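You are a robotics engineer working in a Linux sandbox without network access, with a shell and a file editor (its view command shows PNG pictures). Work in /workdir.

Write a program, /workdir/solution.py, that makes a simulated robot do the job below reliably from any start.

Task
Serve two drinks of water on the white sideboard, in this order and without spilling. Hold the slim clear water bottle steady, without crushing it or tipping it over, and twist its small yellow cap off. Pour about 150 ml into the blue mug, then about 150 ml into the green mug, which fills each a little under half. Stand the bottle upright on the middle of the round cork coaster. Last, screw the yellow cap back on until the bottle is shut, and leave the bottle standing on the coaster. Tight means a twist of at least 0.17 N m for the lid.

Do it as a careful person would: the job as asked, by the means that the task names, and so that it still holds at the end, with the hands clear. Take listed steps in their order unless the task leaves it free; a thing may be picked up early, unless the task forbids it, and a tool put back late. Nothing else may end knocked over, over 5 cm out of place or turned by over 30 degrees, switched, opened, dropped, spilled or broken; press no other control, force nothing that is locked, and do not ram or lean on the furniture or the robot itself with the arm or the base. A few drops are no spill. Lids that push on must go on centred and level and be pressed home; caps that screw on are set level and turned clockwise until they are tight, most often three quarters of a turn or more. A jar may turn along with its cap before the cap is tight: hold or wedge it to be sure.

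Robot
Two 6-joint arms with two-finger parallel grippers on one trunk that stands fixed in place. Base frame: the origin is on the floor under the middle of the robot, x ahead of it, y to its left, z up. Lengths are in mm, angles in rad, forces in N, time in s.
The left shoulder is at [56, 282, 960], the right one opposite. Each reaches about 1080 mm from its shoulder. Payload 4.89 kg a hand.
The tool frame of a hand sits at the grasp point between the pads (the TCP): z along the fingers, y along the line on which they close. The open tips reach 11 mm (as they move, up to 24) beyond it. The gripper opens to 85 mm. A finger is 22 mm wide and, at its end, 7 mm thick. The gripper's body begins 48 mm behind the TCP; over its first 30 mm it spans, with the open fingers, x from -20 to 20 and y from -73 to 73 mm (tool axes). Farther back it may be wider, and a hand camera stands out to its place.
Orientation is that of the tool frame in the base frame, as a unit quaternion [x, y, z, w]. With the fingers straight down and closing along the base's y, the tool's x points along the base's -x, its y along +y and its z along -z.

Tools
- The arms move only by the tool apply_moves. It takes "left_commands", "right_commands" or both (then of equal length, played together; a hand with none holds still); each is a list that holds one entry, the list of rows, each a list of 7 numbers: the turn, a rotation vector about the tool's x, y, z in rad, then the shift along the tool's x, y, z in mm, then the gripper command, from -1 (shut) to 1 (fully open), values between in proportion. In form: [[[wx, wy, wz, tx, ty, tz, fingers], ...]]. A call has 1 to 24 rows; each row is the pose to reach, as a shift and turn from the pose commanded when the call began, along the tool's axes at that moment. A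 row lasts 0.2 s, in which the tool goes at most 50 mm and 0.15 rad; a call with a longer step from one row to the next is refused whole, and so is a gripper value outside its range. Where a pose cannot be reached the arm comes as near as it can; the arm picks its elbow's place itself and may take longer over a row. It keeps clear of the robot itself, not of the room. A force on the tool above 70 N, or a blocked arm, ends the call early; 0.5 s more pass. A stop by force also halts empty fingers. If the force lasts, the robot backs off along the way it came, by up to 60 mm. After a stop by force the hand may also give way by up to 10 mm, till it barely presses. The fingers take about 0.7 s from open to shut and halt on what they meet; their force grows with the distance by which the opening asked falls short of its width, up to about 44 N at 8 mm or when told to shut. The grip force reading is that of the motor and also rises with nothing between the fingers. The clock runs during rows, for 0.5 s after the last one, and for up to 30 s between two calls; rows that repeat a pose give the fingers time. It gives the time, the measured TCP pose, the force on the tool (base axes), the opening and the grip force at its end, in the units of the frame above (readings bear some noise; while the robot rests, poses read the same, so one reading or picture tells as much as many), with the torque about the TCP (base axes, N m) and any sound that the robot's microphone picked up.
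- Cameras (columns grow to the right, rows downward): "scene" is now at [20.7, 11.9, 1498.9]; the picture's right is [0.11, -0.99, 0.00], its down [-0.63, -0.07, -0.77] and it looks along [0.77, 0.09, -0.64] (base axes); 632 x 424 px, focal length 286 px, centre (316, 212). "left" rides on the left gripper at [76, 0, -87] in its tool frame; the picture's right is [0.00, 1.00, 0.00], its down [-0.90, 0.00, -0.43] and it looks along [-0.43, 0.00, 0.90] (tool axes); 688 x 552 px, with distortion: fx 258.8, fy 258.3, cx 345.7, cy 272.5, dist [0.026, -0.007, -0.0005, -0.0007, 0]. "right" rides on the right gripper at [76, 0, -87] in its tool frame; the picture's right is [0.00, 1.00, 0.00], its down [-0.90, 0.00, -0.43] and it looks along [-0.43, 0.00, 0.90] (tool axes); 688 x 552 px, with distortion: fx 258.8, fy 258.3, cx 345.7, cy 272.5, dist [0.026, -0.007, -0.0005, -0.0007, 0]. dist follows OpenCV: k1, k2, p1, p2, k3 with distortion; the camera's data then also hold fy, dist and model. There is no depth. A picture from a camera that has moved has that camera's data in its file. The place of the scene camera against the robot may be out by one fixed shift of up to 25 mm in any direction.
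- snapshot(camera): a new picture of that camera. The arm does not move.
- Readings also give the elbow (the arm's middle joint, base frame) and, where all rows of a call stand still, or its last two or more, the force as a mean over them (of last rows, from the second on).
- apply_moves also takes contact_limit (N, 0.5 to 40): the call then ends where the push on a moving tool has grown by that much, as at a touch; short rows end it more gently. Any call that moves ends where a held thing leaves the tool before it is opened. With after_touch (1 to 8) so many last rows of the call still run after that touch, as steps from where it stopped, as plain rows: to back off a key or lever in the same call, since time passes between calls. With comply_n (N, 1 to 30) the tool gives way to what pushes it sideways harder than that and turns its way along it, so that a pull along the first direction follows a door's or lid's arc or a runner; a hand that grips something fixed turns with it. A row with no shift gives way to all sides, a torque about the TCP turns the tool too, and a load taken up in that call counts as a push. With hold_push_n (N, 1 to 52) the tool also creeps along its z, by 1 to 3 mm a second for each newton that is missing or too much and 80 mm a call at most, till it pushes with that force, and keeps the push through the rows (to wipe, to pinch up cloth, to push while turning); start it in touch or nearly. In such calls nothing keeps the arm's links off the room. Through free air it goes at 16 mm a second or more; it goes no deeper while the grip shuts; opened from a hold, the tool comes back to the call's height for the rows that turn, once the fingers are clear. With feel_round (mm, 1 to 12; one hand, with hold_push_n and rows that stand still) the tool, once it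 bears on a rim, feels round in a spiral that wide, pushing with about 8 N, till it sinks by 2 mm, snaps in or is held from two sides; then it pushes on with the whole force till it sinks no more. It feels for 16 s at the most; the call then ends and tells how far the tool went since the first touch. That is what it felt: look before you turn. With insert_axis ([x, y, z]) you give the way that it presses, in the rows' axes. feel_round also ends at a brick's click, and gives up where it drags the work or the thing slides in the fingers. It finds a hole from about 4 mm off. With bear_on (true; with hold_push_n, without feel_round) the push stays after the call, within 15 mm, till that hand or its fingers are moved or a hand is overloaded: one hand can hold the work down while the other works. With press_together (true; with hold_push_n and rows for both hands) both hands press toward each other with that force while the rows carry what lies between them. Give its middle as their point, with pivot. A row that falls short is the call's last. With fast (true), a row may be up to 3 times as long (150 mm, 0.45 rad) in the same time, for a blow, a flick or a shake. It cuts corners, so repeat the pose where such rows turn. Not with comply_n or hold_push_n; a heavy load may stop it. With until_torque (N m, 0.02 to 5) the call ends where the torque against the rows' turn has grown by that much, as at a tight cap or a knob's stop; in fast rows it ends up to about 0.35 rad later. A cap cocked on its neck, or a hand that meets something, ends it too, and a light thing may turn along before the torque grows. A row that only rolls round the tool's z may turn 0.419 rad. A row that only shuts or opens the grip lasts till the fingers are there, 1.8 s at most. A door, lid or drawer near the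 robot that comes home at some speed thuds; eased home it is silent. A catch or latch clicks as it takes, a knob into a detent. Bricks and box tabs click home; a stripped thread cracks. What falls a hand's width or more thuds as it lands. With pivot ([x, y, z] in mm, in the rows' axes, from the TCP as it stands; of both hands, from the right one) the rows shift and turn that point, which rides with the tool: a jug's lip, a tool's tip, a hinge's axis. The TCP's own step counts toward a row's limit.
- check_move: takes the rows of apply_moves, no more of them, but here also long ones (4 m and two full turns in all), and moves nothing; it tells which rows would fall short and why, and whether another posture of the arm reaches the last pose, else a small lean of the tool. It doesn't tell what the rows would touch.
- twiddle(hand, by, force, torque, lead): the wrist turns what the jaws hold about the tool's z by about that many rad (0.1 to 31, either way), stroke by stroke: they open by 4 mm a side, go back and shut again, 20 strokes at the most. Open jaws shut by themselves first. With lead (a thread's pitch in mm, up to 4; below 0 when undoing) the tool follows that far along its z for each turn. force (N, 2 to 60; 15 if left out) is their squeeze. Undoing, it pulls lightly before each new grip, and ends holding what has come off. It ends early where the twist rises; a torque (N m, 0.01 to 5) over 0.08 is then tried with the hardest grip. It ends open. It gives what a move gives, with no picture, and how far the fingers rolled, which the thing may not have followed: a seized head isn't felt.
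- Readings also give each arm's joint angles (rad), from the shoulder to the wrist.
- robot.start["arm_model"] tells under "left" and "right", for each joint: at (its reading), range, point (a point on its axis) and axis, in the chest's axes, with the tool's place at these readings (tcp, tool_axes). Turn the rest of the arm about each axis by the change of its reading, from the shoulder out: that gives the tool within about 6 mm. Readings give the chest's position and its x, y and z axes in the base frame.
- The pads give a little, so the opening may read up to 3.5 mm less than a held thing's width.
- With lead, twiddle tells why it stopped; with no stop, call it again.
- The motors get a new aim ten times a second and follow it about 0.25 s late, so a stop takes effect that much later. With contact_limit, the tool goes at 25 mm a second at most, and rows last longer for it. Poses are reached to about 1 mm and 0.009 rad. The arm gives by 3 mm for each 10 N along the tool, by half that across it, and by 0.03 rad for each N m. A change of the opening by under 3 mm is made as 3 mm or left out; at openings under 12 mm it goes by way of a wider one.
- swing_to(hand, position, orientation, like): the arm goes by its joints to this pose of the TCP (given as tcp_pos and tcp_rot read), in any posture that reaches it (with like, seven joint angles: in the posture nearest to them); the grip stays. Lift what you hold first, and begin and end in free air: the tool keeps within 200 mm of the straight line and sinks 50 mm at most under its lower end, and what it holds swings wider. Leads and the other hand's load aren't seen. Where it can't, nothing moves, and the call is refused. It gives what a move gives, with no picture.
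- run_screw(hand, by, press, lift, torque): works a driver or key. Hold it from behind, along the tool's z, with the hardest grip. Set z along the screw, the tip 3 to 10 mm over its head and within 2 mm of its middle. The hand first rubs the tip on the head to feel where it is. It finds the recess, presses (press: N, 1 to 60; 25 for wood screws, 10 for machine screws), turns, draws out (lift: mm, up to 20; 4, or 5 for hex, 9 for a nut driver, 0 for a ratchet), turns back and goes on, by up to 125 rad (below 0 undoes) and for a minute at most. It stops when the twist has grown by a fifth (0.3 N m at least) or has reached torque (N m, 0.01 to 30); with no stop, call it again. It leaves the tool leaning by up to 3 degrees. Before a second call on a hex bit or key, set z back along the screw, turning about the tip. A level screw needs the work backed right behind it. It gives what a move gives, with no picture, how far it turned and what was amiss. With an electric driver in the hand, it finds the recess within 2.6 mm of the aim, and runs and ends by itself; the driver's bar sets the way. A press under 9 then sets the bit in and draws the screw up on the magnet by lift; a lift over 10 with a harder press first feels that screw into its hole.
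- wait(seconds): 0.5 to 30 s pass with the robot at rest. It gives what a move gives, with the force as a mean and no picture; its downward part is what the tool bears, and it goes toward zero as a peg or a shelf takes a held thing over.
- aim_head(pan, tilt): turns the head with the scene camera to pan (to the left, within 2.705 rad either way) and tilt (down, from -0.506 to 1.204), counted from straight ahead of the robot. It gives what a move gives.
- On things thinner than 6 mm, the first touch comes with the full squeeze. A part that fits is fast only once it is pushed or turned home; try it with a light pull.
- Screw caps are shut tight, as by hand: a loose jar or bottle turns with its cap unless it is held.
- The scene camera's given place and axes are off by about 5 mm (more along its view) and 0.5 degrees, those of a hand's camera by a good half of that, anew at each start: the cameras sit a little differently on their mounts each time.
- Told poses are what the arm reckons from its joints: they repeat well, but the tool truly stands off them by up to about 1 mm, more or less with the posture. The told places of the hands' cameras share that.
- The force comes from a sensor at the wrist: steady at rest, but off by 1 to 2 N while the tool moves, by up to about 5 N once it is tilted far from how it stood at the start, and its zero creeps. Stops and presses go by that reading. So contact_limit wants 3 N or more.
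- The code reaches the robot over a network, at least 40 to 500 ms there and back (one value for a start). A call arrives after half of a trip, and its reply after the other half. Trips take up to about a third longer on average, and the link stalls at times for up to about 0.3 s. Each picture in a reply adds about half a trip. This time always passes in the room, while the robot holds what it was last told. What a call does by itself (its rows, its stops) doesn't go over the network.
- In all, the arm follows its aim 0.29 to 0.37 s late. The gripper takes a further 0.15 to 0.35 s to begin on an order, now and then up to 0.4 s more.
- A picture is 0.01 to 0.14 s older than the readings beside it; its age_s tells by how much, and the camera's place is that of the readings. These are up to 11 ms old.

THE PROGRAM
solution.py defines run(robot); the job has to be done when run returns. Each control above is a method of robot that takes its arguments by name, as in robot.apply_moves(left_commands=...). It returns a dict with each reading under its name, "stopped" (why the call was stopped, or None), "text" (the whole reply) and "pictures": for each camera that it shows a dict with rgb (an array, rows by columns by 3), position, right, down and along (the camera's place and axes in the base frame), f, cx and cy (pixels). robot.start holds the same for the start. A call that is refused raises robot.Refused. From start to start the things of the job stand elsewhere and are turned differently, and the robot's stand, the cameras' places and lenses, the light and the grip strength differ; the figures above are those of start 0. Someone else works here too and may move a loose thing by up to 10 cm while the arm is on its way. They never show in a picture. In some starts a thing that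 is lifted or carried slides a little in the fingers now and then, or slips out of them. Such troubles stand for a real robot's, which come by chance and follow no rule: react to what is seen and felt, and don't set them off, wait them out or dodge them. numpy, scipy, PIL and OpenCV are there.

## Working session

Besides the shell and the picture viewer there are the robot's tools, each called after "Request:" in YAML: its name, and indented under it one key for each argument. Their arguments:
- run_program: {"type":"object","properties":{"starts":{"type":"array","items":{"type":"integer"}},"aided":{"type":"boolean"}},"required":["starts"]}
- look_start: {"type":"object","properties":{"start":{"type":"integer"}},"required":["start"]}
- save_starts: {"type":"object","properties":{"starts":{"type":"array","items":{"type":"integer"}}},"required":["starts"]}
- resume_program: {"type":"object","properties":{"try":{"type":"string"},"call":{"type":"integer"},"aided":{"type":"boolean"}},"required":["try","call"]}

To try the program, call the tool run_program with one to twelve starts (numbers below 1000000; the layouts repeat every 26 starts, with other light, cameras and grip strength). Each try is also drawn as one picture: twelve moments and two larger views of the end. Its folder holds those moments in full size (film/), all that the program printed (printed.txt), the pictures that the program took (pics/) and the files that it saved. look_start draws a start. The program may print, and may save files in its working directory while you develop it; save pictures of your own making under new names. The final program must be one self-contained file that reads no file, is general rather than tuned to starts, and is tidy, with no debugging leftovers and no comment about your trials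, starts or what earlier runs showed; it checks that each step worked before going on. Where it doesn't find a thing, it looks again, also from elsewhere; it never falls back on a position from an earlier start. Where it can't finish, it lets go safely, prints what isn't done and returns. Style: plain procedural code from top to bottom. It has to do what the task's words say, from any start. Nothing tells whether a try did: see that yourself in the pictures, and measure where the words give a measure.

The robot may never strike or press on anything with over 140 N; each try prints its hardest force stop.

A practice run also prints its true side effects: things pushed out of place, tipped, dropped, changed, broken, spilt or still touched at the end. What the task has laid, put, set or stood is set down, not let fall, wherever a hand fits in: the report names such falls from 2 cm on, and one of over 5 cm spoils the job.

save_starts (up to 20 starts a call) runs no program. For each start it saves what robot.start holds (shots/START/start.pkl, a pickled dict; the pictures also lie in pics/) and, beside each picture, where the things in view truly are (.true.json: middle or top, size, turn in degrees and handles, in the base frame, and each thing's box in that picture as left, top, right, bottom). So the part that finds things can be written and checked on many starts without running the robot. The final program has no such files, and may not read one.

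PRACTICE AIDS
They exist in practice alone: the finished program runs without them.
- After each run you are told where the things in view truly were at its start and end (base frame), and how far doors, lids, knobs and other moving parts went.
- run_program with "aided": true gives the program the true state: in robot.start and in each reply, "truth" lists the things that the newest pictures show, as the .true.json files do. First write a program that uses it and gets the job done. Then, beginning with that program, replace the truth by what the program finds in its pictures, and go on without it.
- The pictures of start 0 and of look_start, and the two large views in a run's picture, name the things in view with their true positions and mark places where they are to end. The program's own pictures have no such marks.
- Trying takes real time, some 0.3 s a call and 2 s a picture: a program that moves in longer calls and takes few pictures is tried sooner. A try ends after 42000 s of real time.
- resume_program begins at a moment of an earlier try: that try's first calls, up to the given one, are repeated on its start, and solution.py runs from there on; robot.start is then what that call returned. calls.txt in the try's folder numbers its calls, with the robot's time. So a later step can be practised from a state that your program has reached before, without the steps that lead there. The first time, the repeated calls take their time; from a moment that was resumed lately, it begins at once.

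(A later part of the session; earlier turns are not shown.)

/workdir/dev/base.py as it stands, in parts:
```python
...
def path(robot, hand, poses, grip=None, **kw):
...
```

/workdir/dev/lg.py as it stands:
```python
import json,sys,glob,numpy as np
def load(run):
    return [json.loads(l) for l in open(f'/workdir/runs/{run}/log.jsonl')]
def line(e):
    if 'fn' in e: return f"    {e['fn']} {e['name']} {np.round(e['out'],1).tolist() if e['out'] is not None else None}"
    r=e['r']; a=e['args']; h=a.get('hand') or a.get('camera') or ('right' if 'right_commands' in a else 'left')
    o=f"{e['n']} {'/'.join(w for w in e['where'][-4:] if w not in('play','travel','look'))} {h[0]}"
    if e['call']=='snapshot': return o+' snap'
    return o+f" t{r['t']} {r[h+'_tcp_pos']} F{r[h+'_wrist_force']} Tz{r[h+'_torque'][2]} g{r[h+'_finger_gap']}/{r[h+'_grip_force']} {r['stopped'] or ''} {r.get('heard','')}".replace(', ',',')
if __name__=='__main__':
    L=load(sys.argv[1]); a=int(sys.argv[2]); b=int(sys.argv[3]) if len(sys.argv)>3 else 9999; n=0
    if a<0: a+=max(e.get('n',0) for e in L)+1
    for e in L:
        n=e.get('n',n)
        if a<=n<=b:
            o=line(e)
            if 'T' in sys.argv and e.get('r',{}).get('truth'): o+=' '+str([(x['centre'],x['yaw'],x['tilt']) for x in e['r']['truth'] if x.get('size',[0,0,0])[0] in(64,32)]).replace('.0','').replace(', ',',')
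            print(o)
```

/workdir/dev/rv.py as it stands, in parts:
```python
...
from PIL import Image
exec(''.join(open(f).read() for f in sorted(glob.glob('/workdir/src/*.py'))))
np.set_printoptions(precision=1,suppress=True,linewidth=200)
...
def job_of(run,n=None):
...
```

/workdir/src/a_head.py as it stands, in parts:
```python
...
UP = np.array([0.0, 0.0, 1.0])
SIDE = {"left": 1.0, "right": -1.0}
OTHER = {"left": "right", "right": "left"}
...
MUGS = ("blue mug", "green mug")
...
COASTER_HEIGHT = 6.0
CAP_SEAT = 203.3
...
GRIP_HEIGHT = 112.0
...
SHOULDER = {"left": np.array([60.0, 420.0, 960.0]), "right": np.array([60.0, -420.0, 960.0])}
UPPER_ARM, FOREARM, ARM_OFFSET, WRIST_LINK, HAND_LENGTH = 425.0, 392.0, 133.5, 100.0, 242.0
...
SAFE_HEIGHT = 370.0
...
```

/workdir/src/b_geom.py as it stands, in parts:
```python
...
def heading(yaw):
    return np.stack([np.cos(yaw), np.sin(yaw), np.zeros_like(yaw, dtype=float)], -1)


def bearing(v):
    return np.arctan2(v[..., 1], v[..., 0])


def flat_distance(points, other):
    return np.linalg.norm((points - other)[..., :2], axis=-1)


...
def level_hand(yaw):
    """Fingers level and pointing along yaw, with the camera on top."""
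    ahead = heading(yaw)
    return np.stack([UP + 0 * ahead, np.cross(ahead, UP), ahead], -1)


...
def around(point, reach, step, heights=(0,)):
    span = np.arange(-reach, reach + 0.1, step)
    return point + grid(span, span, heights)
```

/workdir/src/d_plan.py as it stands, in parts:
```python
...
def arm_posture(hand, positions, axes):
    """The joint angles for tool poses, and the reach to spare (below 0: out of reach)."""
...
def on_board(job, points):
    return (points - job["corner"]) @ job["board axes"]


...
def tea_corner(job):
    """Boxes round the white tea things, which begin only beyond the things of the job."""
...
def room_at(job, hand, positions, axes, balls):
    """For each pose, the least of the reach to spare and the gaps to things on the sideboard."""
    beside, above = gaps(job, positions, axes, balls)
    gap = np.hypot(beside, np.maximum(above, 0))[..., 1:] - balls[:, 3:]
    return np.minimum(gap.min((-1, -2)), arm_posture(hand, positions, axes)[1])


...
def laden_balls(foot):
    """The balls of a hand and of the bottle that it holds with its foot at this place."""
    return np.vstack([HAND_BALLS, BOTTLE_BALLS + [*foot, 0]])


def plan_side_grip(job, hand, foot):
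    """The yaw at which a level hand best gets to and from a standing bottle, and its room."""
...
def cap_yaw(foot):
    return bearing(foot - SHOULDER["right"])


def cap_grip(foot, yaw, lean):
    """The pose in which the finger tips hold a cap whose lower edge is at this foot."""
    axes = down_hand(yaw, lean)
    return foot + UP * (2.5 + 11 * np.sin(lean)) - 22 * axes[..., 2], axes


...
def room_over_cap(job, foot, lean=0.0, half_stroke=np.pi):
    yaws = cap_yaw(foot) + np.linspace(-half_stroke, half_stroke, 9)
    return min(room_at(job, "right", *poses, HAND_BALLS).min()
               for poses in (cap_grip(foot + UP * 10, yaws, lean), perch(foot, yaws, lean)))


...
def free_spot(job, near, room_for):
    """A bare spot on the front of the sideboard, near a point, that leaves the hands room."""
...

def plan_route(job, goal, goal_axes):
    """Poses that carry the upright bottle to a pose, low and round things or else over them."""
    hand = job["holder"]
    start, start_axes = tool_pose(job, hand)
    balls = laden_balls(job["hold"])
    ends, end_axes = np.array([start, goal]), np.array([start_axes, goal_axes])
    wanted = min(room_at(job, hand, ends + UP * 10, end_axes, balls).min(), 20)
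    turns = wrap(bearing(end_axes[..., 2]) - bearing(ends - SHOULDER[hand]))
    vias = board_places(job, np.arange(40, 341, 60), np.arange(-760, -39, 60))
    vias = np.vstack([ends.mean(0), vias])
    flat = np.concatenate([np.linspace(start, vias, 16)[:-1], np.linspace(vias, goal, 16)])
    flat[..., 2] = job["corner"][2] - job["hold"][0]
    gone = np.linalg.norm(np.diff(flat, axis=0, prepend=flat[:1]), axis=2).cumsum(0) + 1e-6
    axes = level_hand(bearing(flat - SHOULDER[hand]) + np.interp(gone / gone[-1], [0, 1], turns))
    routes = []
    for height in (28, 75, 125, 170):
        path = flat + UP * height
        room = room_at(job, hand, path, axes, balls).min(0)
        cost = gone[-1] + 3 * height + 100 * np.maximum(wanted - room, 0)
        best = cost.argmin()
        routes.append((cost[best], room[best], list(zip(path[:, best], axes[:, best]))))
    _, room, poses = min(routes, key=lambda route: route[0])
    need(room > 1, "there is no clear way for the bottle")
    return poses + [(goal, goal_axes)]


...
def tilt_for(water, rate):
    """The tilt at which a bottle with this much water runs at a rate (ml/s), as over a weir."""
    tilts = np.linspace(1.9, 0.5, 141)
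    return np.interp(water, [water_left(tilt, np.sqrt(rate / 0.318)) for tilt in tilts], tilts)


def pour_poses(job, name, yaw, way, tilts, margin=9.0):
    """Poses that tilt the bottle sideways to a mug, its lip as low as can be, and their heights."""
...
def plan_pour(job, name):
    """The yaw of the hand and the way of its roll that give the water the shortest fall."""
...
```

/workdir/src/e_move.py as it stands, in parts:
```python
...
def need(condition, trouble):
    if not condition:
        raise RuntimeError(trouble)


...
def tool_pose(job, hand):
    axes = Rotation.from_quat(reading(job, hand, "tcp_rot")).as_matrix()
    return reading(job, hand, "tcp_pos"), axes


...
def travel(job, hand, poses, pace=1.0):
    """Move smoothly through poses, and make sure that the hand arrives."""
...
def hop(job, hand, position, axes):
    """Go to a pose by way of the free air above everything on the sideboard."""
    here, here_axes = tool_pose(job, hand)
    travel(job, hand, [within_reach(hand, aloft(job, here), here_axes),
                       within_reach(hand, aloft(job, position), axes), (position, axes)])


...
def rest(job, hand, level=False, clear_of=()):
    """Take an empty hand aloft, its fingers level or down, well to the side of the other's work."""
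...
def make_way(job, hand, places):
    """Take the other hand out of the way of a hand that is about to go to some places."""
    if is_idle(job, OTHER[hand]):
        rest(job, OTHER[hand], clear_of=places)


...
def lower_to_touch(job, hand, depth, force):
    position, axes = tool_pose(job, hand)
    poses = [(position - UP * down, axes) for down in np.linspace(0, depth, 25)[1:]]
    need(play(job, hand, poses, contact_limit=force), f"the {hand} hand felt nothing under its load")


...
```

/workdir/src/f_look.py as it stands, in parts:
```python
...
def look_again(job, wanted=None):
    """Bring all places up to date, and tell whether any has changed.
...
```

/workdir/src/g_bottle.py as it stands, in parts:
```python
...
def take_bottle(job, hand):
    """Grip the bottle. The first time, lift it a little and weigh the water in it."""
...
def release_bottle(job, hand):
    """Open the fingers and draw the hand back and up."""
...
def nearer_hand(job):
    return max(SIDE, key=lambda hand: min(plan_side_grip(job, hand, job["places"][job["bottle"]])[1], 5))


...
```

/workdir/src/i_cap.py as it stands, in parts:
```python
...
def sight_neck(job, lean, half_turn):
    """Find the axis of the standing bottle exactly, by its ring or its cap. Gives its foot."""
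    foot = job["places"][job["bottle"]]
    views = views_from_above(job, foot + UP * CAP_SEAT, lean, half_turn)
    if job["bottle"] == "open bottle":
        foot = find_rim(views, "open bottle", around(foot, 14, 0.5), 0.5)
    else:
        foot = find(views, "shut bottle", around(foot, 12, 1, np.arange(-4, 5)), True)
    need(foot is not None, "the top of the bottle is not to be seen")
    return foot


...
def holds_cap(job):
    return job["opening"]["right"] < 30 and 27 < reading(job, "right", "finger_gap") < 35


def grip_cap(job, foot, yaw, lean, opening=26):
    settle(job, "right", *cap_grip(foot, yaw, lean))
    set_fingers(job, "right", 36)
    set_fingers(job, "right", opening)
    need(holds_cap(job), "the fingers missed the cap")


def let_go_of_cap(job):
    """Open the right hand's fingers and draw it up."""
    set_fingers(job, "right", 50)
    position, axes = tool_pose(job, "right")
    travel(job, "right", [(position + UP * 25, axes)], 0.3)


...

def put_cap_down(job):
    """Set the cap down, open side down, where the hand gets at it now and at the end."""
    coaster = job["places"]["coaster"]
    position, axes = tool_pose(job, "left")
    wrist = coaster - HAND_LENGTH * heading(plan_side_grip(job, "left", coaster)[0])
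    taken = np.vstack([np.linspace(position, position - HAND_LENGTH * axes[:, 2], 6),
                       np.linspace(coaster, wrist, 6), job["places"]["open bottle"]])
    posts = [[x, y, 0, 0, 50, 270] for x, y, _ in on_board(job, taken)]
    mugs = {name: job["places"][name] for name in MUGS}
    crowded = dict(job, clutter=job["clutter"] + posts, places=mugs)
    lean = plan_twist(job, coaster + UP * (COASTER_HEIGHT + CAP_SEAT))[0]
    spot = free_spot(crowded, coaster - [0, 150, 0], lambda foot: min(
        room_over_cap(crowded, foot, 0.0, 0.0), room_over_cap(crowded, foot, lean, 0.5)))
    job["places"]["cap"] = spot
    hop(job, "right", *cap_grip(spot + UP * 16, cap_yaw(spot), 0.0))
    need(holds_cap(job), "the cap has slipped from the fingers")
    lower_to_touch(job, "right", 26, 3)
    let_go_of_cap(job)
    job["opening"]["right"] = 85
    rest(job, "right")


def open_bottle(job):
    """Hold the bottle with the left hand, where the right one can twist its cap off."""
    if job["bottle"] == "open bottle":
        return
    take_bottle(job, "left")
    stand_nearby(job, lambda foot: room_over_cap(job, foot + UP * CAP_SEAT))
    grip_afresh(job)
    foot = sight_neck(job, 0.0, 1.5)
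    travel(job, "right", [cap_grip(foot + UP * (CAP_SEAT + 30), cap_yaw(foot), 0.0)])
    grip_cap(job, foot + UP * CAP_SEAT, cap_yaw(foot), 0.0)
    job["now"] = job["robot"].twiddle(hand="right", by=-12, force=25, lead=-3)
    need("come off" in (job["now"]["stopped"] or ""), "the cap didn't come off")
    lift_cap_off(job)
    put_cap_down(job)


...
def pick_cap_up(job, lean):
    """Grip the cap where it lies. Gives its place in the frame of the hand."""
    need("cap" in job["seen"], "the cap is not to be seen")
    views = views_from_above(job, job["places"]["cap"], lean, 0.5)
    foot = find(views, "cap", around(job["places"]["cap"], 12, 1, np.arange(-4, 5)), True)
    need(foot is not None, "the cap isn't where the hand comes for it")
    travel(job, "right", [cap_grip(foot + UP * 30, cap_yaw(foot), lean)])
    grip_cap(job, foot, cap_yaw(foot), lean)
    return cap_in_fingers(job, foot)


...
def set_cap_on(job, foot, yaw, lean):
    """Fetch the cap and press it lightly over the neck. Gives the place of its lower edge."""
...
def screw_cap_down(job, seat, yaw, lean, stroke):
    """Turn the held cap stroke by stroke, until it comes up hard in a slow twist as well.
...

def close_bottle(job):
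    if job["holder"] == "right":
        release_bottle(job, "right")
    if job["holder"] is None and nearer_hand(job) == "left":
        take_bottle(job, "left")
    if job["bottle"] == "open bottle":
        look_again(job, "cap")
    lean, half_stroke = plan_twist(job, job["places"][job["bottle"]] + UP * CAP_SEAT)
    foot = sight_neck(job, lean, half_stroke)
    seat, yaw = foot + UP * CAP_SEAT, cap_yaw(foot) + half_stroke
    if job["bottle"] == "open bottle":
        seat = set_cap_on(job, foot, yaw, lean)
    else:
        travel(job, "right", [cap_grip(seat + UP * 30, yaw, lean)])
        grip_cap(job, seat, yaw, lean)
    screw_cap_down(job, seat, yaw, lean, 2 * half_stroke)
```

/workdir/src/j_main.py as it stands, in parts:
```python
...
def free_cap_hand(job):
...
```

```bash
cd /workdir && for r in 019_start103 019_start109; do cat runs/$r/printed.txt | head -20; dev/l $r 30 75 | grep -v 'find \|snap' | head -50; done
```

```text
at 77 ['put_cap_down', 'hop', 'travel'] Trouble: the right hand fell short
at 78 ['put_cap_down', 'hop', 'travel'] Trouble: the right hand fell short
at 82 ['rest', 'hop', 'travel'] Trouble: the left hand fell short
at 85 ['rest', 'hop', 'travel'] Trouble: the left hand fell short
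at 86 ['put_cap_down', 'hop', 'travel'] Trouble: the right hand fell short
at 89 ['rest', 'hop', 'travel'] Trouble: the left hand fell short
at 92 ['rest', 'hop', 'travel'] Trouble: the left hand fell short
at 93 ['put_cap_down', 'hop', 'travel'] Trouble: the right hand fell short
at 96 ['rest', 'hop', 'travel'] Trouble: the left hand fell short
at 99 ['rest', 'hop', 'travel'] Trouble: the left hand fell short
at 100 ['put_cap_down', 'hop', 'travel'] Trouble: the right hand fell short
at 103 ['rest', 'hop', 'travel'] Trouble: the left hand fell short
at 106 ['rest', 'hop', 'travel'] Trouble: the left hand fell short
at 107 ['put_cap_down', 'hop', 'travel'] Trouble: the right hand fell short
at 110 ['rest', 'hop', 'travel'] Trouble: the left hand fell short
Not done: fill the blue mug, fill the green mug, stand the bottle on the coaster, screw the cap on, leave the bottle on the coaster
30 open_bottle/take_bottle/load_on l t44.5 [967.3,194.7,929.1] F[-0.5,-2.6,-3.1] Tz0.41 g85.1/0.0  
31 open_bottle/take_bottle/load_on l t45.6 [967.3,194.7,929.1] F[-0.4,-2.5,-3.1] Tz0.4 g85.1/0.0  
    load_on ['left'] 3.1
32 take_bottle/grip_bottle/set_fingers l t47.2 [967.3,194.7,929.2] F[-0.4,-2.6,-3.2] Tz0.42 g66.4/0.1  
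33 take_bottle/grip_bottle/set_fingers l t49.5 [967.4,194.2,929.3] F[-1.2,-2.5,-2.9] Tz0.43 g59.1/11.7  
35 open_bottle/take_bottle l t51.6 [968.1,194.3,943.2] F[-0.3,-2.6,-8.1] Tz0.41 g59.1/11.0  
36 open_bottle/take_bottle/load_on l t52.9 [967.3,194.7,943.3] F[-0.7,-3.4,-7.7] Tz0.53 g59.1/10.5  
37 open_bottle/take_bottle/load_on l t53.9 [967.3,194.6,943.2] F[-0.8,-3.3,-7.7] Tz0.53 g59.1/10.6  
38 open_bottle/take_bottle/load_on l t55.2 [968.4,193.3,943.6] F[-0.7,-2.7,-7.9] Tz0.44 g59.1/10.9  
39 open_bottle/take_bottle/load_on l t56.2 [968.4,193.4,943.7] F[-0.5,-2.7,-7.8] Tz0.43 g59.1/10.8  
40 open_bottle/take_bottle/load_on l t57.5 [967.6,194.8,943.2] F[-1.0,-2.1,-6.9] Tz0.35 g59.1/11.3  
41 open_bottle/take_bottle/load_on l t58.5 [967.6,194.8,943.1] F[-1.0,-2.3,-7.0] Tz0.38 g59.1/10.6  
42 open_bottle/take_bottle/load_on l t59.8 [968.6,194.2,943.2] F[-1.3,-2.5,-7.1] Tz0.42 g59.1/10.9  
43 open_bottle/take_bottle/load_on l t60.9 [968.6,194.3,943.4] F[-1.2,-2.3,-7.0] Tz0.39 g59.1/10.6  
44 open_bottle/take_bottle/load_on l t62.2 [967.9,194.5,942.9] F[-1.0,-3.1,-7.1] Tz0.49 g59.1/10.8  
45 open_bottle/take_bottle/load_on l t63.2 [967.9,194.5,942.9] F[-1.1,-3.0,-7.2] Tz0.49 g59.1/11.4  
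46 open_bottle/take_bottle/load_on l t64.5 [968.3,194.5,943.1] F[-0.8,-2.8,-7.1] Tz0.44 g59.1/10.8  
47 open_bottle/take_bottle/load_on l t65.5 [968.3,194.5,943.2] F[-0.9,-2.8,-7.2] Tz0.45 g59.1/10.5  
    load_on ['left'] 7.3
    free_spot [] [796.5, -175.4, 817.3]
49 rest/hop r t68.7 [580.5,-505.3,1235.5] F[-1.3,-1.1,0.5] Tz0.01 g85.1/0.1  
50 carry_over/carry l t73.7 [796.4,-176.0,949.7] F[-1.4,-2.8,-6.9] Tz0.44 g59.1/10.6  
52 set_bottle_down/settle l t75.4 [795.9,-175.6,937.1] F[-1.6,-2.3,-7.2] Tz0.38 g59.1/10.8  
53 set_bottle_down/settle l t76.6 [795.2,-174.3,935.6] F[-1.9,-2.7,-6.7] Tz0.43 g59.1/10.6  
54 set_bottle_down/settle l t77.9 [795.9,-175.6,935.7] F[-1.9,-2.5,-7.3] Tz0.39 g59.1/10.3  
55 stand_nearby/set_bottle_down/lower_to_touch l t81.0 [795.2,-175.6,929.4] F[-2.2,-2.7,-5.5] Tz0.44 g59.1/10.6 STOP 13  force 
56 open_bottle/grip_afresh/set_fingers l t82.7 [795.2,-175.7,929.4] F[-2.0,-2.7,-3.3] Tz0.42 g70.0/0.0  
57 open_bottle/grip_afresh/set_fingers l t84.3 [795.2,-175.7,929.5] F[-1.9,-2.6,-3.0] Tz0.41 g85.1/0.0  
59 grip_afresh/centre_on_bottle l t85.7 [795.2,-175.7,929.5] F[-1.9,-2.7,-3.1] Tz0.44 g85.1/0.1  
61 grip_afresh/centre_on_bottle l t87.2 [796.7,-175.0,928.3] F[-1.8,-2.9,-2.4] Tz0.46 g85.1/0.1  
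62 grip_afresh/grip_bottle/set_fingers l t88.8 [796.6,-175.0,928.4] F[-1.6,-3.6,-3.0] Tz0.54 g66.1/0.0  
63 grip_afresh/grip_bottle/set_fingers l t90.5 [796.2,-175.3,928.6] F[-2.4,-3.9,-3.0] Tz0.55 g58.8/12.1  
65 views_from_above/hop r t94.8 [800.6,-188.9,1100.5] F[-0.9,-0.3,0.8] Tz0.01 g50.4/0.1  
67 sight_neck/views_from_above r t100.3 [794.7,-161.1,1099.2] F[-0.8,0.3,-0.2] Tz-0.01 g50.4/0.0  
68 sight_neck/views_from_above r t101.3 [791.3,-161.6,1100.2] F[-0.5,-0.1,0.0] Tz0.0 g50.4/0.0  
70 open_bottle r t104.8 [795.9,-174.4,1076.4] F[-0.5,0.1,0.0] Tz-0.01 g50.4/0.2  
71 grip_cap/settle r t106.3 [796.6,-175.5,1046.3] F[-0.7,0.4,-0.1] Tz0.0 g50.4/0.1  
72 open_bottle/grip_cap/set_fingers r t107.9 [796.6,-175.6,1046.5] F[-0.8,0.2,-0.5] Tz0.01 g36.1/0.1  
73 open_bottle/grip_cap/set_fingers r t109.6 [796.6,-175.2,1046.6] F[-0.7,-0.1,0.2] Tz0.01 g31.6/29.1  
74 open_bottle r t141.2 [796.2,-175.1,1054.3] F[-0.8,0.4,-0.1] Tz-0.01 g31.6/38.6 it has come off its thread and is still held 
75 open_bottle/lift_cap_off r t142.9 [796.1,-175.1,1079.1] F[-0.7,0.5,0.0] Tz-0.02 g31.6/24.2  
    plan_twist [] [0.0, 1.5]
    free_spot [] [707.0, 135.1, 817.3]
at 48 ['open_bottle', 'take_bottle'] Trouble: the bottle slid down while it was weighed
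at 124 ['put_cap_down', 'hop', 'travel'] Trouble: the right hand fell short
at 125 ['put_cap_down', 'hop', 'travel'] Trouble: the right hand fell short
at 129 ['rest', 'hop', 'travel'] Trouble: the left hand fell short
at 132 ['rest', 'hop', 'travel'] Trouble: the left hand fell short
at 133 ['put_cap_down', 'hop', 'travel'] Trouble: the right hand fell short
at 136 ['rest', 'hop', 'travel'] Trouble: the left hand fell short
at 139 ['rest', 'hop', 'travel'] Trouble: the left hand fell short
at 140 ['put_cap_down', 'hop', 'travel'] Trouble: the right hand fell short
at 143 ['rest', 'hop', 'travel'] Trouble: the left hand fell short
at 146 ['rest', 'hop', 'travel'] Trouble: the left hand fell short
at 147 ['put_cap_down', 'hop', 'travel'] Trouble: the right hand fell short
at 150 ['rest', 'hop', 'travel'] Trouble: the left hand fell short
at 153 ['rest', 'hop', 'travel'] Trouble: the left hand fell short
at 154 ['put_cap_down', 'hop', 'travel'] Trouble: the right hand fell short
at 157 ['rest', 'hop', 'travel'] Trouble: the left hand fell short
Not done: fill the blue mug, fill the green mug, stand the bottle on the coaster, screw the cap on, leave the bottle on the coaster
30 open_bottle/take_bottle/load_on l t49.8 [843.9,289.4,937.8] F[0.6,1.0,1.1] Tz-0.15 g85.2/0.0  
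31 open_bottle/take_bottle/load_on l t51.1 [843.9,289.4,938.0] F[0.3,1.0,1.4] Tz-0.15 g85.2/0.1  
    load_on ['left'] -0.7
32 take_bottle/grip_bottle/set_fingers l t53.1 [843.9,289.4,938.0] F[0.4,1.2,1.5] Tz-0.19 g66.3/0.0  
33 take_bottle/grip_bottle/set_fingers l t55.5 [843.6,289.3,938.0] F[-0.1,0.8,0.6] Tz-0.12 g58.9/8.6  
35 open_bottle/take_bottle l t59.4 [843.6,289.4,951.5] F[0.3,1.5,-0.4] Tz-0.23 g58.3/7.3  
36 open_bottle/take_bottle/load_on l t60.8 [843.7,289.4,951.8] F[0.9,1.9,-4.1] Tz-0.3 g58.3/7.0  
37 open_bottle/take_bottle/load_on l t62.0 [843.8,289.4,951.9] F[1.0,1.6,-4.1] Tz-0.26 g58.3/7.3  
38 open_bottle/take_bottle/load_on l t63.4 [843.1,289.3,952.3] F[0.7,1.0,-3.3] Tz-0.18 g58.3/7.5  
39 open_bottle/take_bottle/load_on l t64.6 [843.1,289.3,952.3] F[0.7,1.1,-3.5] Tz-0.18 g58.3/7.5  
40 open_bottle/take_bottle/load_on l t66.0 [844.1,289.8,951.1] F[1.3,1.0,-2.8] Tz-0.18 g58.3/7.7  
41 open_bottle/take_bottle/load_on l t67.2 [844.1,289.8,951.2] F[1.2,1.9,-3.2] Tz-0.3 g58.3/6.9  
42 open_bottle/take_bottle/load_on l t68.7 [843.5,289.5,951.0] F[0.8,1.3,-3.4] Tz-0.2 g58.3/7.5  
43 open_bottle/take_bottle/load_on l t69.8 [843.6,289.5,951.1] F[0.5,1.7,-3.4] Tz-0.26 g58.3/7.3  
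44 open_bottle/take_bottle/load_on l t71.2 [843.7,289.6,951.2] F[0.9,1.4,-3.7] Tz-0.23 g58.3/7.5  
45 open_bottle/take_bottle/load_on l t72.5 [843.7,289.6,951.3] F[1.3,1.2,-3.4] Tz-0.22 g58.3/7.6  
46 open_bottle/take_bottle/load_on l t73.9 [842.9,289.3,951.6] F[0.9,1.5,-3.8] Tz-0.21 g58.3/7.5  
47 open_bottle/take_bottle/load_on l t75.1 [842.9,289.3,951.6] F[1.0,1.6,-3.7] Tz-0.23 g58.3/7.5  
    load_on ['left'] 3.6
    free_spot [] [857.5, 279.1, 826.7]
49 carry_over/carry l t77.7 [858.7,278.1,971.2] F[1.5,1.6,-4.1] Tz-0.25 g58.3/7.3  
51 set_bottle_down/settle l t79.6 [858.1,278.9,957.0] F[2.1,1.2,-3.6] Tz-0.22 g58.3/7.3  
52 stand_nearby/set_bottle_down/lower_to_touch l t82.8 [858.1,278.6,950.7] F[1.4,1.3,-2.5] Tz-0.21 g58.3/8.0 STOP 13  force 
53 free_bottle_hand/release_bottle/set_fingers l t84.9 [858.1,278.5,950.7] F[1.5,1.5,0.2] Tz-0.26 g85.2/0.1  
54 free_bottle_hand/release_bottle l t87.7 [788.5,290.7,950.1] F[1.5,1.7,0.2] Tz-0.27 g85.2/0.0  
55 rest/hop l t90.9 [640.5,330.6,1246.7] F[0.9,1.6,0.2] Tz-0.27 g85.2/0.0  
56 free_bottle_hand/release_bottle/rest l t94.8 [580.1,270.3,1246.4] F[1.4,-0.1,-1.5] Tz-0.01 g85.2/0.1  
57 open_bottle/take_bottle/reach_round_bottle/rest l t98.6 [639.8,329.6,1246.2] F[0.3,2.0,0.7] Tz-0.3 g85.2/0.0  
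58 reach_round_bottle/hop l t101.2 [789.2,291.9,1078.9] F[0.9,2.1,0.2] Tz-0.31 g85.2/0.0  
61 take_bottle/reach_round_bottle l t104.3 [788.0,290.8,938.2] F[0.8,1.9,1.5] Tz-0.29 g85.2/0.0  
63 reach_round_bottle/centre_on_bottle l t107.1 [858.4,279.5,939.1] F[1.2,2.3,0.2] Tz-0.35 g85.2/0.0  
65 reach_round_bottle/centre_on_bottle l t109.0 [858.3,279.7,939.1] F[1.8,2.0,0.1] Tz-0.33 g85.2/0.1  
66 open_bottle/take_bottle/load_on l t110.4 [858.3,279.7,939.0] F[1.0,1.7,0.3] Tz-0.27 g85.2/0.0  
67 open_bottle/take_bottle/load_on l t111.6 [858.3,279.7,939.0] F[0.9,1.3,0.3] Tz-0.21 g85.2/0.1  
68 open_bottle/take_bottle/load_on l t113.0 [858.2,279.7,939.0] F[1.8,2.0,0.1] Tz-0.34 g85.2/0.0  
69 open_bottle/take_bottle/load_on l t114.2 [858.3,279.7,939.1] F[1.6,1.6,0.0] Tz-0.27 g85.2/0.1  
70 open_bottle/take_bottle/load_on l t115.6 [858.3,279.7,939.0] F[1.5,2.5,0.6] Tz-0.38 g85.2/0.0  
71 open_bottle/take_bottle/load_on l t116.8 [858.3,279.7,939.0] F[1.7,2.6,0.8] Tz-0.4 g85.2/0.1  
72 open_bottle/take_bottle/load_on l t118.2 [858.2,279.6,939.0] F[1.0,1.7,0.4] Tz-0.26 g85.2/0.1  
73 open_bottle/take_bottle/load_on l t119.4 [858.2,279.6,939.1] F[1.1,1.7,0.1] Tz-0.27 g85.2/0.1  
74 open_bottle/take_bottle/load_on l t120.8 [858.2,280.8,938.8] F[0.7,1.5,0.4] Tz-0.24 g85.2/0.0  
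75 open_bottle/take_bottle/load_on l t122.0 [858.2,280.7,938.9] F[0.8,1.6,0.6] Tz-0.25 g85.2/0.0  
```

```bash
cd /workdir && cat > /tmp/w.py <<'E'
exec(open('/workdir/dev/rv.py').read())
W=pickle.load(open('dev/worlds.pkl','rb'))
for s,w in W.items():
    t=w['things']
    print(s,'corner',w['corner'][:2].round(),'yaw %.2f'%bearing(w['axes'][:,0]),' '.join(f"{k[:2]}{v[:2].round().astype(int).tolist()}" for k,v in t.items()))
E
python3 /tmp/w.py | head -30
```

```text
0 corner [608. 347.] yaw 0.08 sh[722, 71] bl[928, 240] gr[921, -160] co[750, -56]
1 corner [557. 387.] yaw 0.11 sh[601, 348] bl[624, 180] gr[829, 94] co[686, -150]
2 corner [668. 383.] yaw 0.00 sh[900, 263] bl[1013, 190] gr[755, -11] co[839, -270]
3 corner [638. 333.] yaw -0.09 sh[799, 273] bl[905, 96] gr[774, -136] co[668, -291]
4 corner [629. 429.] yaw 0.08 sh[686, 303] bl[877, 48] gr[948, 221] co[797, -117]
5 corner [648. 363.] yaw 0.02 sh[843, 288] bl[730, -14] gr[857, 74] co[765, -316]
6 corner [674. 259.] yaw -0.08 sh[967, 192] bl[1032, 52] gr[749, -329] co[892, -117]
7 corner [616. 373.] yaw 0.10 sh[866, 363] bl[987, 206] gr[735, 156] co[815, -170]
8 corner [621. 372.] yaw 0.01 sh[862, 172] bl[851, 284] gr[710, -55] co[710, -242]
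9 corner [661. 255.] yaw -0.11 sh[730, 211] bl[944, -20] gr[789, -94] co[657, -409]
10 corner [607. 358.] yaw -0.02 sh[977, 285] bl[983, 147] gr[700, -18] co[776, -262]
11 corner [604. 392.] yaw 0.03 sh[798, 326] bl[960, 276] gr[769, -2] co[730, -249]
12 corner [614. 215.] yaw -0.12 sh[926, 3] bl[814, -80] gr[750, -251] co[641, -564]
13 corner [626. 456.] yaw 0.12 sh[879, 372] bl[694, 356] gr[846, 35] co[774, -280]
14 corner [682. 294.] yaw -0.08 sh[914, 90] bl[753, 118] gr[802, -108] co[789, -218]
15 corner [620. 358.] yaw 0.08 sh[893, 354] bl[725, 24] gr[854, -118] co[798, -251]
16 corner [661. 333.] yaw 0.01 sh[746, 295] bl[880, 127] gr[734, -3] co[745, -178]
17 corner [583. 466.] yaw 0.11 sh[685, 440] bl[820, 305] gr[801, 153] co[868, -10]
18 corner [610. 274.] yaw -0.07 sh[634, 149] bl[659, -38] gr[840, 18] co[760, -197]
19 corner [674. 274.] yaw -0.12 sh[719, 111] bl[883, 71] gr[854, -211] co[721, -91]
20 corner [685. 372.] yaw -0.01 sh[836, 118] bl[1011, 176] gr[747, -221] co[730, -18]
21 corner [643. 382.] yaw -0.02 sh[1022, 306] bl[886, 100] gr[869, -116] co[719, 11]
22 corner [658. 345.] yaw 0.05 sh[923, 257] bl[768, 143] gr[789, -22] co[823, -215]
23 corner [634. 317.] yaw -0.01 sh[732, 275] bl[794, 60] gr[804, -98] co[836, -389]
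24 corner [583. 400.] yaw 0.08 sh[671, 194] bl[803, -28] gr[698, 19] co[710, -271]
25 corner [665. 320.] yaw -0.10 sh[966, 195] bl[680, -31] gr[837, -340] co[688, -355]
```

```bash
cd /workdir && cat > /tmp/e.py <<'E'
import sys; sys.path.insert(0,'dev'); from sub import sub
sub('h','around(job["places"][name], 14, 0.5))','around(job["places"][name], 14, 0.5), 0.25)')
sub('d','''def on_board(job, points):''','''def arm_line(hand, position, axes):
    """Points along an arm, from its elbow to the grasp point."""
    swing, lift, _, bend = arm_posture(hand, position, axes)[0][:4]
    ahead = heading(-SIDE[hand] * swing)
    links = [UPPER_ARM * (np.sin(lift) * ahead + np.cos(lift) * UP),
             FOREARM * (np.sin(lift + bend) * ahead + np.cos(lift + bend) * UP),
             ARM_OFFSET * SIDE[hand] * np.cross(ahead, UP)]
    joints = [*SHOULDER[hand] + np.cumsum(links, 0), position - HAND_LENGTH * axes[:, 2], position]
    return np.linspace(joints[:-1], joints[1:], 8).reshape(-1, 3)


def on_board(job, points):''')
sub('d','''def plan_twist(job, foot):''','''def room_between_arms(job, bottle, cap):
    """The gap between the arms as the left holds the bottle and the right goes down to the cap."""
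    axes = level_hand(plan_side_grip(job, "left", bottle)[0])
    left = arm_line("left", bottle + UP * GRIP_HEIGHT, axes)
    right = np.vstack([arm_line("right", *cap_grip(cap + UP * height, cap_yaw(cap), 0.0))
                       for height in (0, 120, 240)])
    return np.linalg.norm(left[:, None] - right, axis=2).min() - ARMS_APART


def plan_twist(job, foot):''')
sub('a','HANDS_APART = 330.0','HANDS_APART, ARMS_APART = 330.0, 140.0')
E
python3 /tmp/e.py; cat > /tmp/w.py <<'E'
exec(open('/workdir/dev/rv.py').read())
for run,ns in (('019_start103',(75,76,77,78,82,85)),('019_start109',(123,124,125,129,132))):
  for n in ns:
    j=job_of(run,n); L=arm_line('left',*tool_pose(j,'left')); R=arm_line('right',*tool_pose(j,'right'))
    d=np.linalg.norm(L[:,None]-R,axis=2); a,b=np.unravel_index(d.argmin(),d.shape)
    print(n,tool_pose(j,'left')[0],tool_pose(j,'right')[0],'d %.0f'%d.min(),divmod(a,4),divmod(b,4),'elb',L[0]-j['now']['left_elbow'],R[0]-j['now']['right_elbow'], j['now']['right_wrist_force'])
# closest approach in all logs
import itertools
for run in sorted(os.listdir('runs')):
    if run<'014' or not os.path.exists(f'runs/{run}/log.jsonl'): continue
    best=(999,)
    for e in load(run):
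        if e.get('call') in ('apply_moves',):
            j={'now':e['r']}; L=arm_line('left',*tool_pose(j,'left')); R=arm_line('right',*tool_pose(j,'right'))
            d=np.linalg.norm(L[:,None]-R,axis=2); d[3::4,3::4]=999
            if d.min()<best[0]: best=(round(d.min()),e['n'],e['where'][-4:-1])
    print(run,best)
E
python3 /tmp/w.py | head -60
```

```text
75 [ 796.5 -175.4  928.6] [ 796.1 -175.1 1079.1] d 151 (np.int64(7), np.int64(3)) (np.int64(7), np.int64(3)) elb [ 4.6  4.8 -1.1] [ 1.2 -6.9  0. ] [-0.7, 0.5, 0.0]
76 [ 796.5 -175.4  928.6] [ 665.5  100.1 1065.6] d 145 (np.int64(5), np.int64(0)) (np.int64(7), np.int64(3)) elb [ 4.4  5.3 -0.3] [ 3.8 -5.3 -0.3] [-0.8, 0.3, 0.2]
77 [ 796.5 -175.3  928.6] [696.2 125.5 908.9] d 120 (np.int64(5), np.int64(0)) (np.int64(5), np.int64(1)) elb [ 4.5  5.3 -0.4] [ 3.6 -5.9 -0. ] [-1.1, 0.7, 0.3]
78 [ 796.5 -175.3  928.6] [697.1 127.1 908. ] d 121 (np.int64(5), np.int64(0)) (np.int64(5), np.int64(1)) elb [ 4.5  5.3 -0.4] [ 3.6 -5.5  0.3] [-1.4, 1.0, 0.8]
82 [ 726.2 -170.3  953.4] [697.6 127.2 907.4] d 116 (np.int64(1), np.int64(1)) (np.int64(5), np.int64(0)) elb [4.7 4.5 0.7] [ 3.3 -6.3  0.2] [-1.2, 0.2, 0.7]
85 [ 726.1 -170.4  953.2] [697.7 127.1 907.4] d 117 (np.int64(1), np.int64(1)) (np.int64(5), np.int64(0)) elb [4.7 5.4 0.3] [ 3.3 -6.3  0.2] [-1.1, 0.3, 0.5]
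123 [ 748.4 -144.7  939.1] [ 659.   109.1 1073.5] d 178 (np.int64(5), np.int64(0)) (np.int64(7), np.int64(3)) elb [4.5 5.5 0.4] [ 3.7 -5.1 -0.5] [0.3, 1.1, -0.3]
124 [ 748.4 -144.7  939.1] [700.7 146.3 906.2] d 115 (np.int64(6), np.int64(0)) (np.int64(5), np.int64(0)) elb [4.5 5.6 0.5] [ 3.4 -5.1 -0.4] [0.0, 0.5, 0.3]
125 [ 748.3 -144.7  939.1] [702.3 147.1 904.8] d 114 (np.int64(6), np.int64(0)) (np.int64(5), np.int64(0)) elb [4.4 5.6 0.5] [ 3.3 -6.1 -0.1] [-0.1, 0.1, -0.2]
129 [ 678.1 -139.6  967.2] [702.1 147.4 905.1] d 106 (np.int64(1), np.int64(1)) (np.int64(4), np.int64(0)) elb [5.  4.7 0.6] [ 3.6 -5.8 -0.7] [-0.1, 0.5, -0.4]
132 [ 678.4 -140.1  967.2] [702.3 147.1 904.8] d 105 (np.int64(1), np.int64(1)) (np.int64(4), np.int64(0)) elb [ 5.2  4.2 -0.2] [ 3.6 -5.9 -0.6] [-0.2, -0.3, -0.3]
014_start26 (253, 132, ['close_bottle', 'sight_from_above', 'travel'])
015_start26 (240, 135, ['close_bottle', 'views_from_above', 'travel'])
016_start53 (339, 1, ['survey', 'travel'])
016_start54 (159, 72, ['unscrew_cap', 'settle', 'travel'])
016_start56 (241, 66, ['unscrew_cap', 'views_from_above', 'travel'])
016_start58 (229, 167, ['close_bottle', 'set_fingers'])
016_start64 (208, 94, ['pour', 'aim_at_mug', 'travel'])
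016_start69 (218, 159, ['close_bottle', 'twist'])
016_start75 (204, 103, ['hand_over', 'stand_bottle', 'travel'])
016_start77 (190, 70, ['unscrew_cap', 'settle', 'travel'])
017_start101 (238, 66, ['unscrew_cap', 'views_from_above', 'travel'])
017_start103 (172, 212, ['rest', 'hop', 'travel'])
017_start109 (169, 50, ['open_bottle', 'stand_bottle', 'travel'])
017_start111 (240, 67, ['unscrew_cap', 'views_from_above', 'travel'])
017_start112 (191, 70, ['unscrew_cap', 'settle', 'travel'])
017_start113 (194, 118, ['stand_on_coaster', 'look_again', 'travel'])
017_start79 (233, 69, ['unscrew_cap', 'views_from_above', 'travel'])
017_start90 (212, 96, ['pour', 'aim_at_mug', 'travel'])
018_start79 (244, 138, [])
019_start103 (116, 82, ['rest', 'hop', 'travel'])
019_start109 (105, 132, ['rest', 'hop', 'travel'])
019_start111 (241, 68, ['sight_neck', 'views_from_above', 'travel'])
019_start113 (241, 68, ['sight_neck', 'views_from_above', 'travel'])
019_start58 (238, 84, ['put_cap_down', 'let_go_of_cap', 'set_fingers'])
019_start69 (239, 68, ['sight_neck', 'views_from_above', 'travel'])
019_start79 (222, 68, ['sight_neck', 'views_from_above', 'travel'])
019_start90 (240, 68, ['sight_neck', 'views_from_above', 'travel'])
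```

```bash
cd /workdir && cat > /tmp/e.py <<'E'
import sys; sys.path.insert(0,'dev'); from sub import sub
sub('a','330.0, 140.0','330.0, 150.0')
sub('d','for height in (0, 120, 240)])','for height in np.linspace(0, SAFE_HEIGHT, 4)])')
s=open('src/i_cap.py').read()
a=s.index('def put_cap_down'); b=s.index('def open_bottle')
s=s[:a]+'''def clear_way_to_cap(job):
    """Let go of the bottle if the arm that holds it is in the right hand's way."""
    bottle, cap = job["places"]["open bottle"], job["places"]["cap"]
    if job["holder"] and room_between_arms(job, bottle, cap) < 0:
        rest(job, "right")
        release_bottle(job, "left")
    make_way(job, "right", [cap])


def put_cap_down(job):
    """Set the cap down on the sideboard, open side down."""
    spot = job["places"]["cap"] = plan_cap_spot(job)
    clear_way_to_cap(job)
    hop(job, "right", *cap_grip(spot + UP * 16, cap_yaw(spot), 0.0))
    need(holds_cap(job), "the cap has slipped from the fingers")
    lower_to_touch(job, "right", 26, 3)
    let_go_of_cap(job)
    job["opening"]["right"] = 85
    rest(job, "right")


'''+s[b:]
a=s.index('def close_bottle')
s=s[:a]+'''def close_bottle(job):
    """Set the cap on and screw it down, with the left hand on the bottle if it can reach it."""
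    if job["holder"] == "right":
        release_bottle(job, "right")
    seat = job["places"][job["bottle"]] + UP * CAP_SEAT
    lean, half_stroke = plan_twist(job, seat)
    yaw = cap_yaw(seat) + half_stroke
    if job["bottle"] == "open bottle":
        look_again(job, "cap")
        need("cap" in job["seen"], "the cap is not to be seen")
        clear_way_to_cap(job)
        seat = set_cap_on(job, sight_neck(job, lean, half_stroke), yaw, lean)
    if job["holder"] is None and nearer_hand(job) == "left":
        free_cap_hand(job)
        take_bottle(job, "left")
    if not holds_cap(job):
        seat = take_cap_on_bottle(job, yaw, lean, half_stroke)
    screw_cap_down(job, seat, yaw, lean, 2 * half_stroke)
'''
s=s.replace('''    need("cap" in job["seen"], "the cap is not to be seen")
    views = views_from_above''','''    views = views_from_above''')
s=s.replace('''    foot = sight_neck(job, 0.0, 1.5)
    travel(job, "right", [cap_grip(foot + UP * (CAP_SEAT + 30), cap_yaw(foot), 0.0)])
    grip_cap(job, foot + UP * CAP_SEAT, cap_yaw(foot), 0.0)
''','''    take_cap_on_bottle(job, cap_yaw(job["places"]["shut bottle"]), 0.0, 1.5)
''')
s=s.replace('''def let_go_of_cap(job):''','''def take_cap_on_bottle(job, yaw, lean, half_turn):
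    """Grip the cap where it sits on the standing bottle. Gives the place of its lower edge."""
    seat = sight_neck(job, lean, half_turn) + UP * CAP_SEAT
    travel(job, "right", [cap_grip(seat + UP * 30, yaw, lean)])
    grip_cap(job, seat, yaw, lean)
    return seat


def let_go_of_cap(job):''')
open('src/i_cap.py','w').write(s)
sub('d','''def plan_route(job, goal, goal_axes):''','''def plan_cap_spot(job):
    """A spot for the cap, if possible one that the right hand gets at while the bottle is held."""
    bottle, coaster = job["places"]["open bottle"], job["places"]["coaster"]
    bare = dict(job, places={name: job["places"][name] for name in MUGS})
    lean = plan_twist(job, coaster + UP * (COASTER_HEIGHT + CAP_SEAT))[0]
    return free_spot(bare, coaster - [0, 150, 0], lambda foot: min(
        room_over_cap(bare, foot, 0.0, 0.0), room_over_cap(bare, foot, lean, 0.5),
        flat_distance(foot, bottle) - 130, flat_distance(foot, coaster) - 130,
        max(room_between_arms(bare, bottle, foot), 12), max(room_between_arms(bare, coaster, foot), 6)))


def plan_route(job, goal, goal_axes):''')
E
python3 /tmp/e.py
cat > dev/tp.py <<'E'
# offline planner test: tp.py [nrandom]  (26 layouts; with n: random shifts of one thing by 100 mm / mixing)
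import glob,pickle,time,copy,sys
exec(''.join(open(f).read() for f in sorted(glob.glob('src/*.py'))))
np.set_printoptions(precision=0,suppress=True,linewidth=200)
W=pickle.load(open('dev/worlds.pkl','rb'))
POSE=[None]
def tool_pose(job,hand): return POSE[0]
def route(job,p,a):
    r=plan_route(job,p,a); P,A=(np.array(x) for x in zip(*r)); POSE[0]=(p,a)
    return '[h%d r%d]'%(P[3,2]-job['corner'][2]-112+.5,room_at(job,job['holder'],P,A,laden_balls(job['hold'])).min())
def stand(job,rf):
    h=job['holder']; f=lambda foot: min(plan_side_grip(job,h,foot)[1],rf(foot))
    sp=free_spot(job,POSE[0][0],f); y,r=plan_side_grip(job,h,sp)
    return sp,f' spot{sp[:2]} r{f(sp):.0f}'+route(job,sp+UP*132,level_hand(y))
def over(job):
    h=OTHER[job['holder']]; sp,o=stand(job,lambda f:plan_side_grip(job,h,f)[1]); job['holder']=h
    POSE[0]=(sp+UP*112,level_hand(plan_side_grip(job,h,sp)[0])); return ' OVER'+o
def test(sw):
    s,w=sw; t0=time.time()
    job={'corner':w['corner'],'board axes':w['axes'],'places':dict(w['things']),'handles':w['handles'],'holder':'left','hold':np.array([-112.,0,0]),'water':420}
    job['clutter']=[c for c in w['clutter'] if c[1]>-760]+tea_corner(job)
    b=job['places'].pop('shut bottle'); y,r=plan_side_grip(job,'left',b); o=f'{s} grip r{r:.0f}'
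    try:
        need(r>1,'no grip')
        POSE[0]=(b+UP*126,level_hand(y))
        sp,t=stand(job,lambda foot:room_over_cap(job,foot+UP*CAP_SEAT)); o+=t; job['places']['open bottle']=sp
        t1=time.time(); c=job['places']['cap']=plan_cap_spot(job); co=job['places']['coaster']
        o+=f' cap{c[:2]} arms {room_between_arms(job,sp,c):.0f} {room_between_arms(job,co,c):.0f} t{time.time()-t1:.0f}'
        for n in MUGS:
            pl=plan_pour(job,n)
            if pl is None: o+=over(job); pl=plan_pour(job,n)
            P,A,L=pour_poses(job,n,*pl,[0,tilt_for(job['water'],0),tilt_for(job['water']-150,36)])
            o+=f' | {L[1:]}'+route(job,P[0],A[0]); job['water']-=150
        c=co+UP*6
        if plan_side_grip(job,job['holder'],c)[1]<5: o+=over(job)
        y,r=plan_side_grip(job,job['holder'],c); o+=f' | co r{r:.0f}'+route(job,c+UP*132,level_hand(y))
        o+=str(plan_twist(job,c+UP*CAP_SEAT)[0])
    except Exception as e: o+=' FAIL '+repr(e)
    return o
if __name__=='__main__':
    from multiprocessing import Pool
    for o in Pool(4).map(test,list(W.items())): print(o)
E
nproc; time python3 dev/tp.py | cut -c1-230 | head -30
```

```text
2
0 grip r103 spot[ 743. -183.] r52[h28 r21] cap[ 726. -335.] arms 4 131 t2 | [22. 15.][h125 r13] | [17. 14.][h28 r13] | co r58[h28 r18]0.0
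1 grip r36 spot[655.  36.] r31[h125 r29] cap[ 691. -292.] arms 180 -6 t2 | [22. 15.][h28 r13] | [17. 14.][h125 r8] | co r58[h125 r19]0.0
2 grip r72 spot[ 791. -157.] r30[h75 r29] FAIL RuntimeError('there is no free spot on the sideboard')
3 grip r93 spot[673.  58.] r37[h28 r85] cap[ 654. -151.] arms 61 -67 t2 | [22. 15.][h28 r12] | [17. 14.][h125 r13] | co r58[h28 r18]0.0
4 grip r74 spot[723. -15.] r38[h28 r49] cap[ 741. -254.] arms 91 -1 t2 | [22. 15.][h28 r12] | [17. 14.][h125 r10] | co r42[h28 r10]0.0
5 grip r110 spot[ 748. -145.] r30[h125 r29] cap[866. -53.] arms 1 -33 t2 | [22. 15.][h28 r13] | [17. 14.][h125 r11] | co r47[h125 r19]0.0
6 grip r70 spot[714.  15.] r32[h28 r80] cap[ 696. -194.] arms 61 22 t2 | [22. 15.][h28 r13] | [17. 14.][h28 r13] | co r35[h28 r18]0.3
7 grip r102 spot[711.  21.] r31[h75 r23] cap[ 744. -307.] arms 180 5 t2 | [22. 15.][h125 r8] | [17. 14.][h125 r13] | co r58[h28 r18]0.0
8 grip r21 spot[ 807. -195.] r27[h75 r25] cap[836. -45.] arms -46 20 t2 | [22. 15.][h75 r13] | [17. 14.][h125 r13] | co r31[h28 r18]0.0
9 grip r139 spot[695.  10.] r46[h28 r67] cap[ 818. -245.] arms 133 21 t2 | [22. 15.][h28 r13] | [17. 14.][h125 r13] | co r46[h28 r18]0.0
10 grip r43 spot[ 717. -154.] r30[h125 r32] cap[ 653. -333.] arms 31 -43 t2 | [22. 15.][h125 r13] | [17. 14.][h125 r13] | co r31[h28 r18]0.0
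11 grip r115 spot[673.  64.] r32[h28 r43] cap[ 679. -116.] arms 31 -90 t2 | [22. 15.][h28 r13] | [17. 14.][h28 r13] | co r48[h125 r19]0.0
12 grip r32 spot[709.  -7.] r37[h28 r32] cap[ 660. -424.] arms 270 -61 t2 | [22. 15.][h28 r13] | [17. 14.][h125 r13] OVER spot[ 644. -302.] r31[h28 r18] | co r34[h28 r18]0.0
13 grip r15 spot[ 752. -104.] r32[h75 r19] cap[728. 105.] arms -62 -109 t2 | [22. 15.][h75 r13] | [17. 14.][h28 r13] | co r58[h125 r18]0.0
14 grip r11 spot[717. -10.] r30[h75 r26] cap[ 776. -376.] arms 221 10 t2 | [22. 15.][h125 r13] | [17. 14.][h125 r9] | co r21[h28 r18]0.0
15 grip r156 spot[ 746. -114.] r30[h125 r30] cap[ 736. -385.] arms 122 -1 t2 | [22. 15.][h28 r13] | [17. 14.][h28 r8] | co r31[h28 r18]0.0
16 grip r99 spot[ 759. -296.] r44[h125 r28] cap[876. -84.] arms 6 12 t2 | [22. 15.][h125 r13] | [17. 14.][h125 r13] | co r35[h28 r18]0.0
17 grip r63 spot[691.  25.] r35[h28 r22] cap[ 711. -154.] arms 31 33 t2 | [22. 15.][h28 r13] | [17. 14.][h125 r11] | co r18[h28 r11]0.4
18 grip r73 spot[658.  91.] r32[h28 r50] cap[ 625. -388.] arms 330 57 t2 | [22. 15.][h28 r13] | [17. 14.][h28 r10] | co r32[h125 r19]0.0
19 grip r113 spot[704.  28.] r32[h28 r48] cap[ 726. -277.] arms 156 37 t2 | [22. 15.][h28 r13] | [17. 14.][h125 r13] | co r58[h75 r18]0.0
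20 grip r100 spot[ 769. -109.] r30[h28 r13] cap[742. 131.] arms -79 -18 t2 | [22. 15.][h28 r13] | [17. 14.][h125 r13] | co r58[h125 r19]0.0
21 grip r49 spot[ 753. -100.] r43[h28 r21] cap[ 690. -279.] arms 40 142 t2 | [22. 15.][h28 r13] | [17. 14.][h28 r13] | co r58[h28 r18]0.0
22 grip r32 spot[ 752. -311.] r61[h75 r29] FAIL RuntimeError('there is no free spot on the sideboard')
23 grip r126 spot[690.  17.] r30[h28 r23] cap[ 686. -373.] arms 240 -51 t2 | [22. 15.][h28 r11] | [17. 14.][h125 r13] OVER spot[ 718. -164.] r30[h28 r18] | co r32[h28 r19]0.0
24 grip r54 spot[ 686. -103.] r30[h125 r29] cap[758. 114.] arms -34 -63 t2 | [23. 17.][h125 r9] | [17. 14.][h125 r13] | co r58[h28 r18]0.0
25 grip r116 spot[ 796. -175.] r30[h75 r32] cap[ 671. -223.] arms -94 -78 t1 | [22. 15.][h28 r13] OVER spot[ 737. -169.] r30[h28 r18] | [17. 14.][h28 r11] | co r47[h28 r11]0.0
real	0m38.008s
user	1m8.373s
sys	0m2.430s
```

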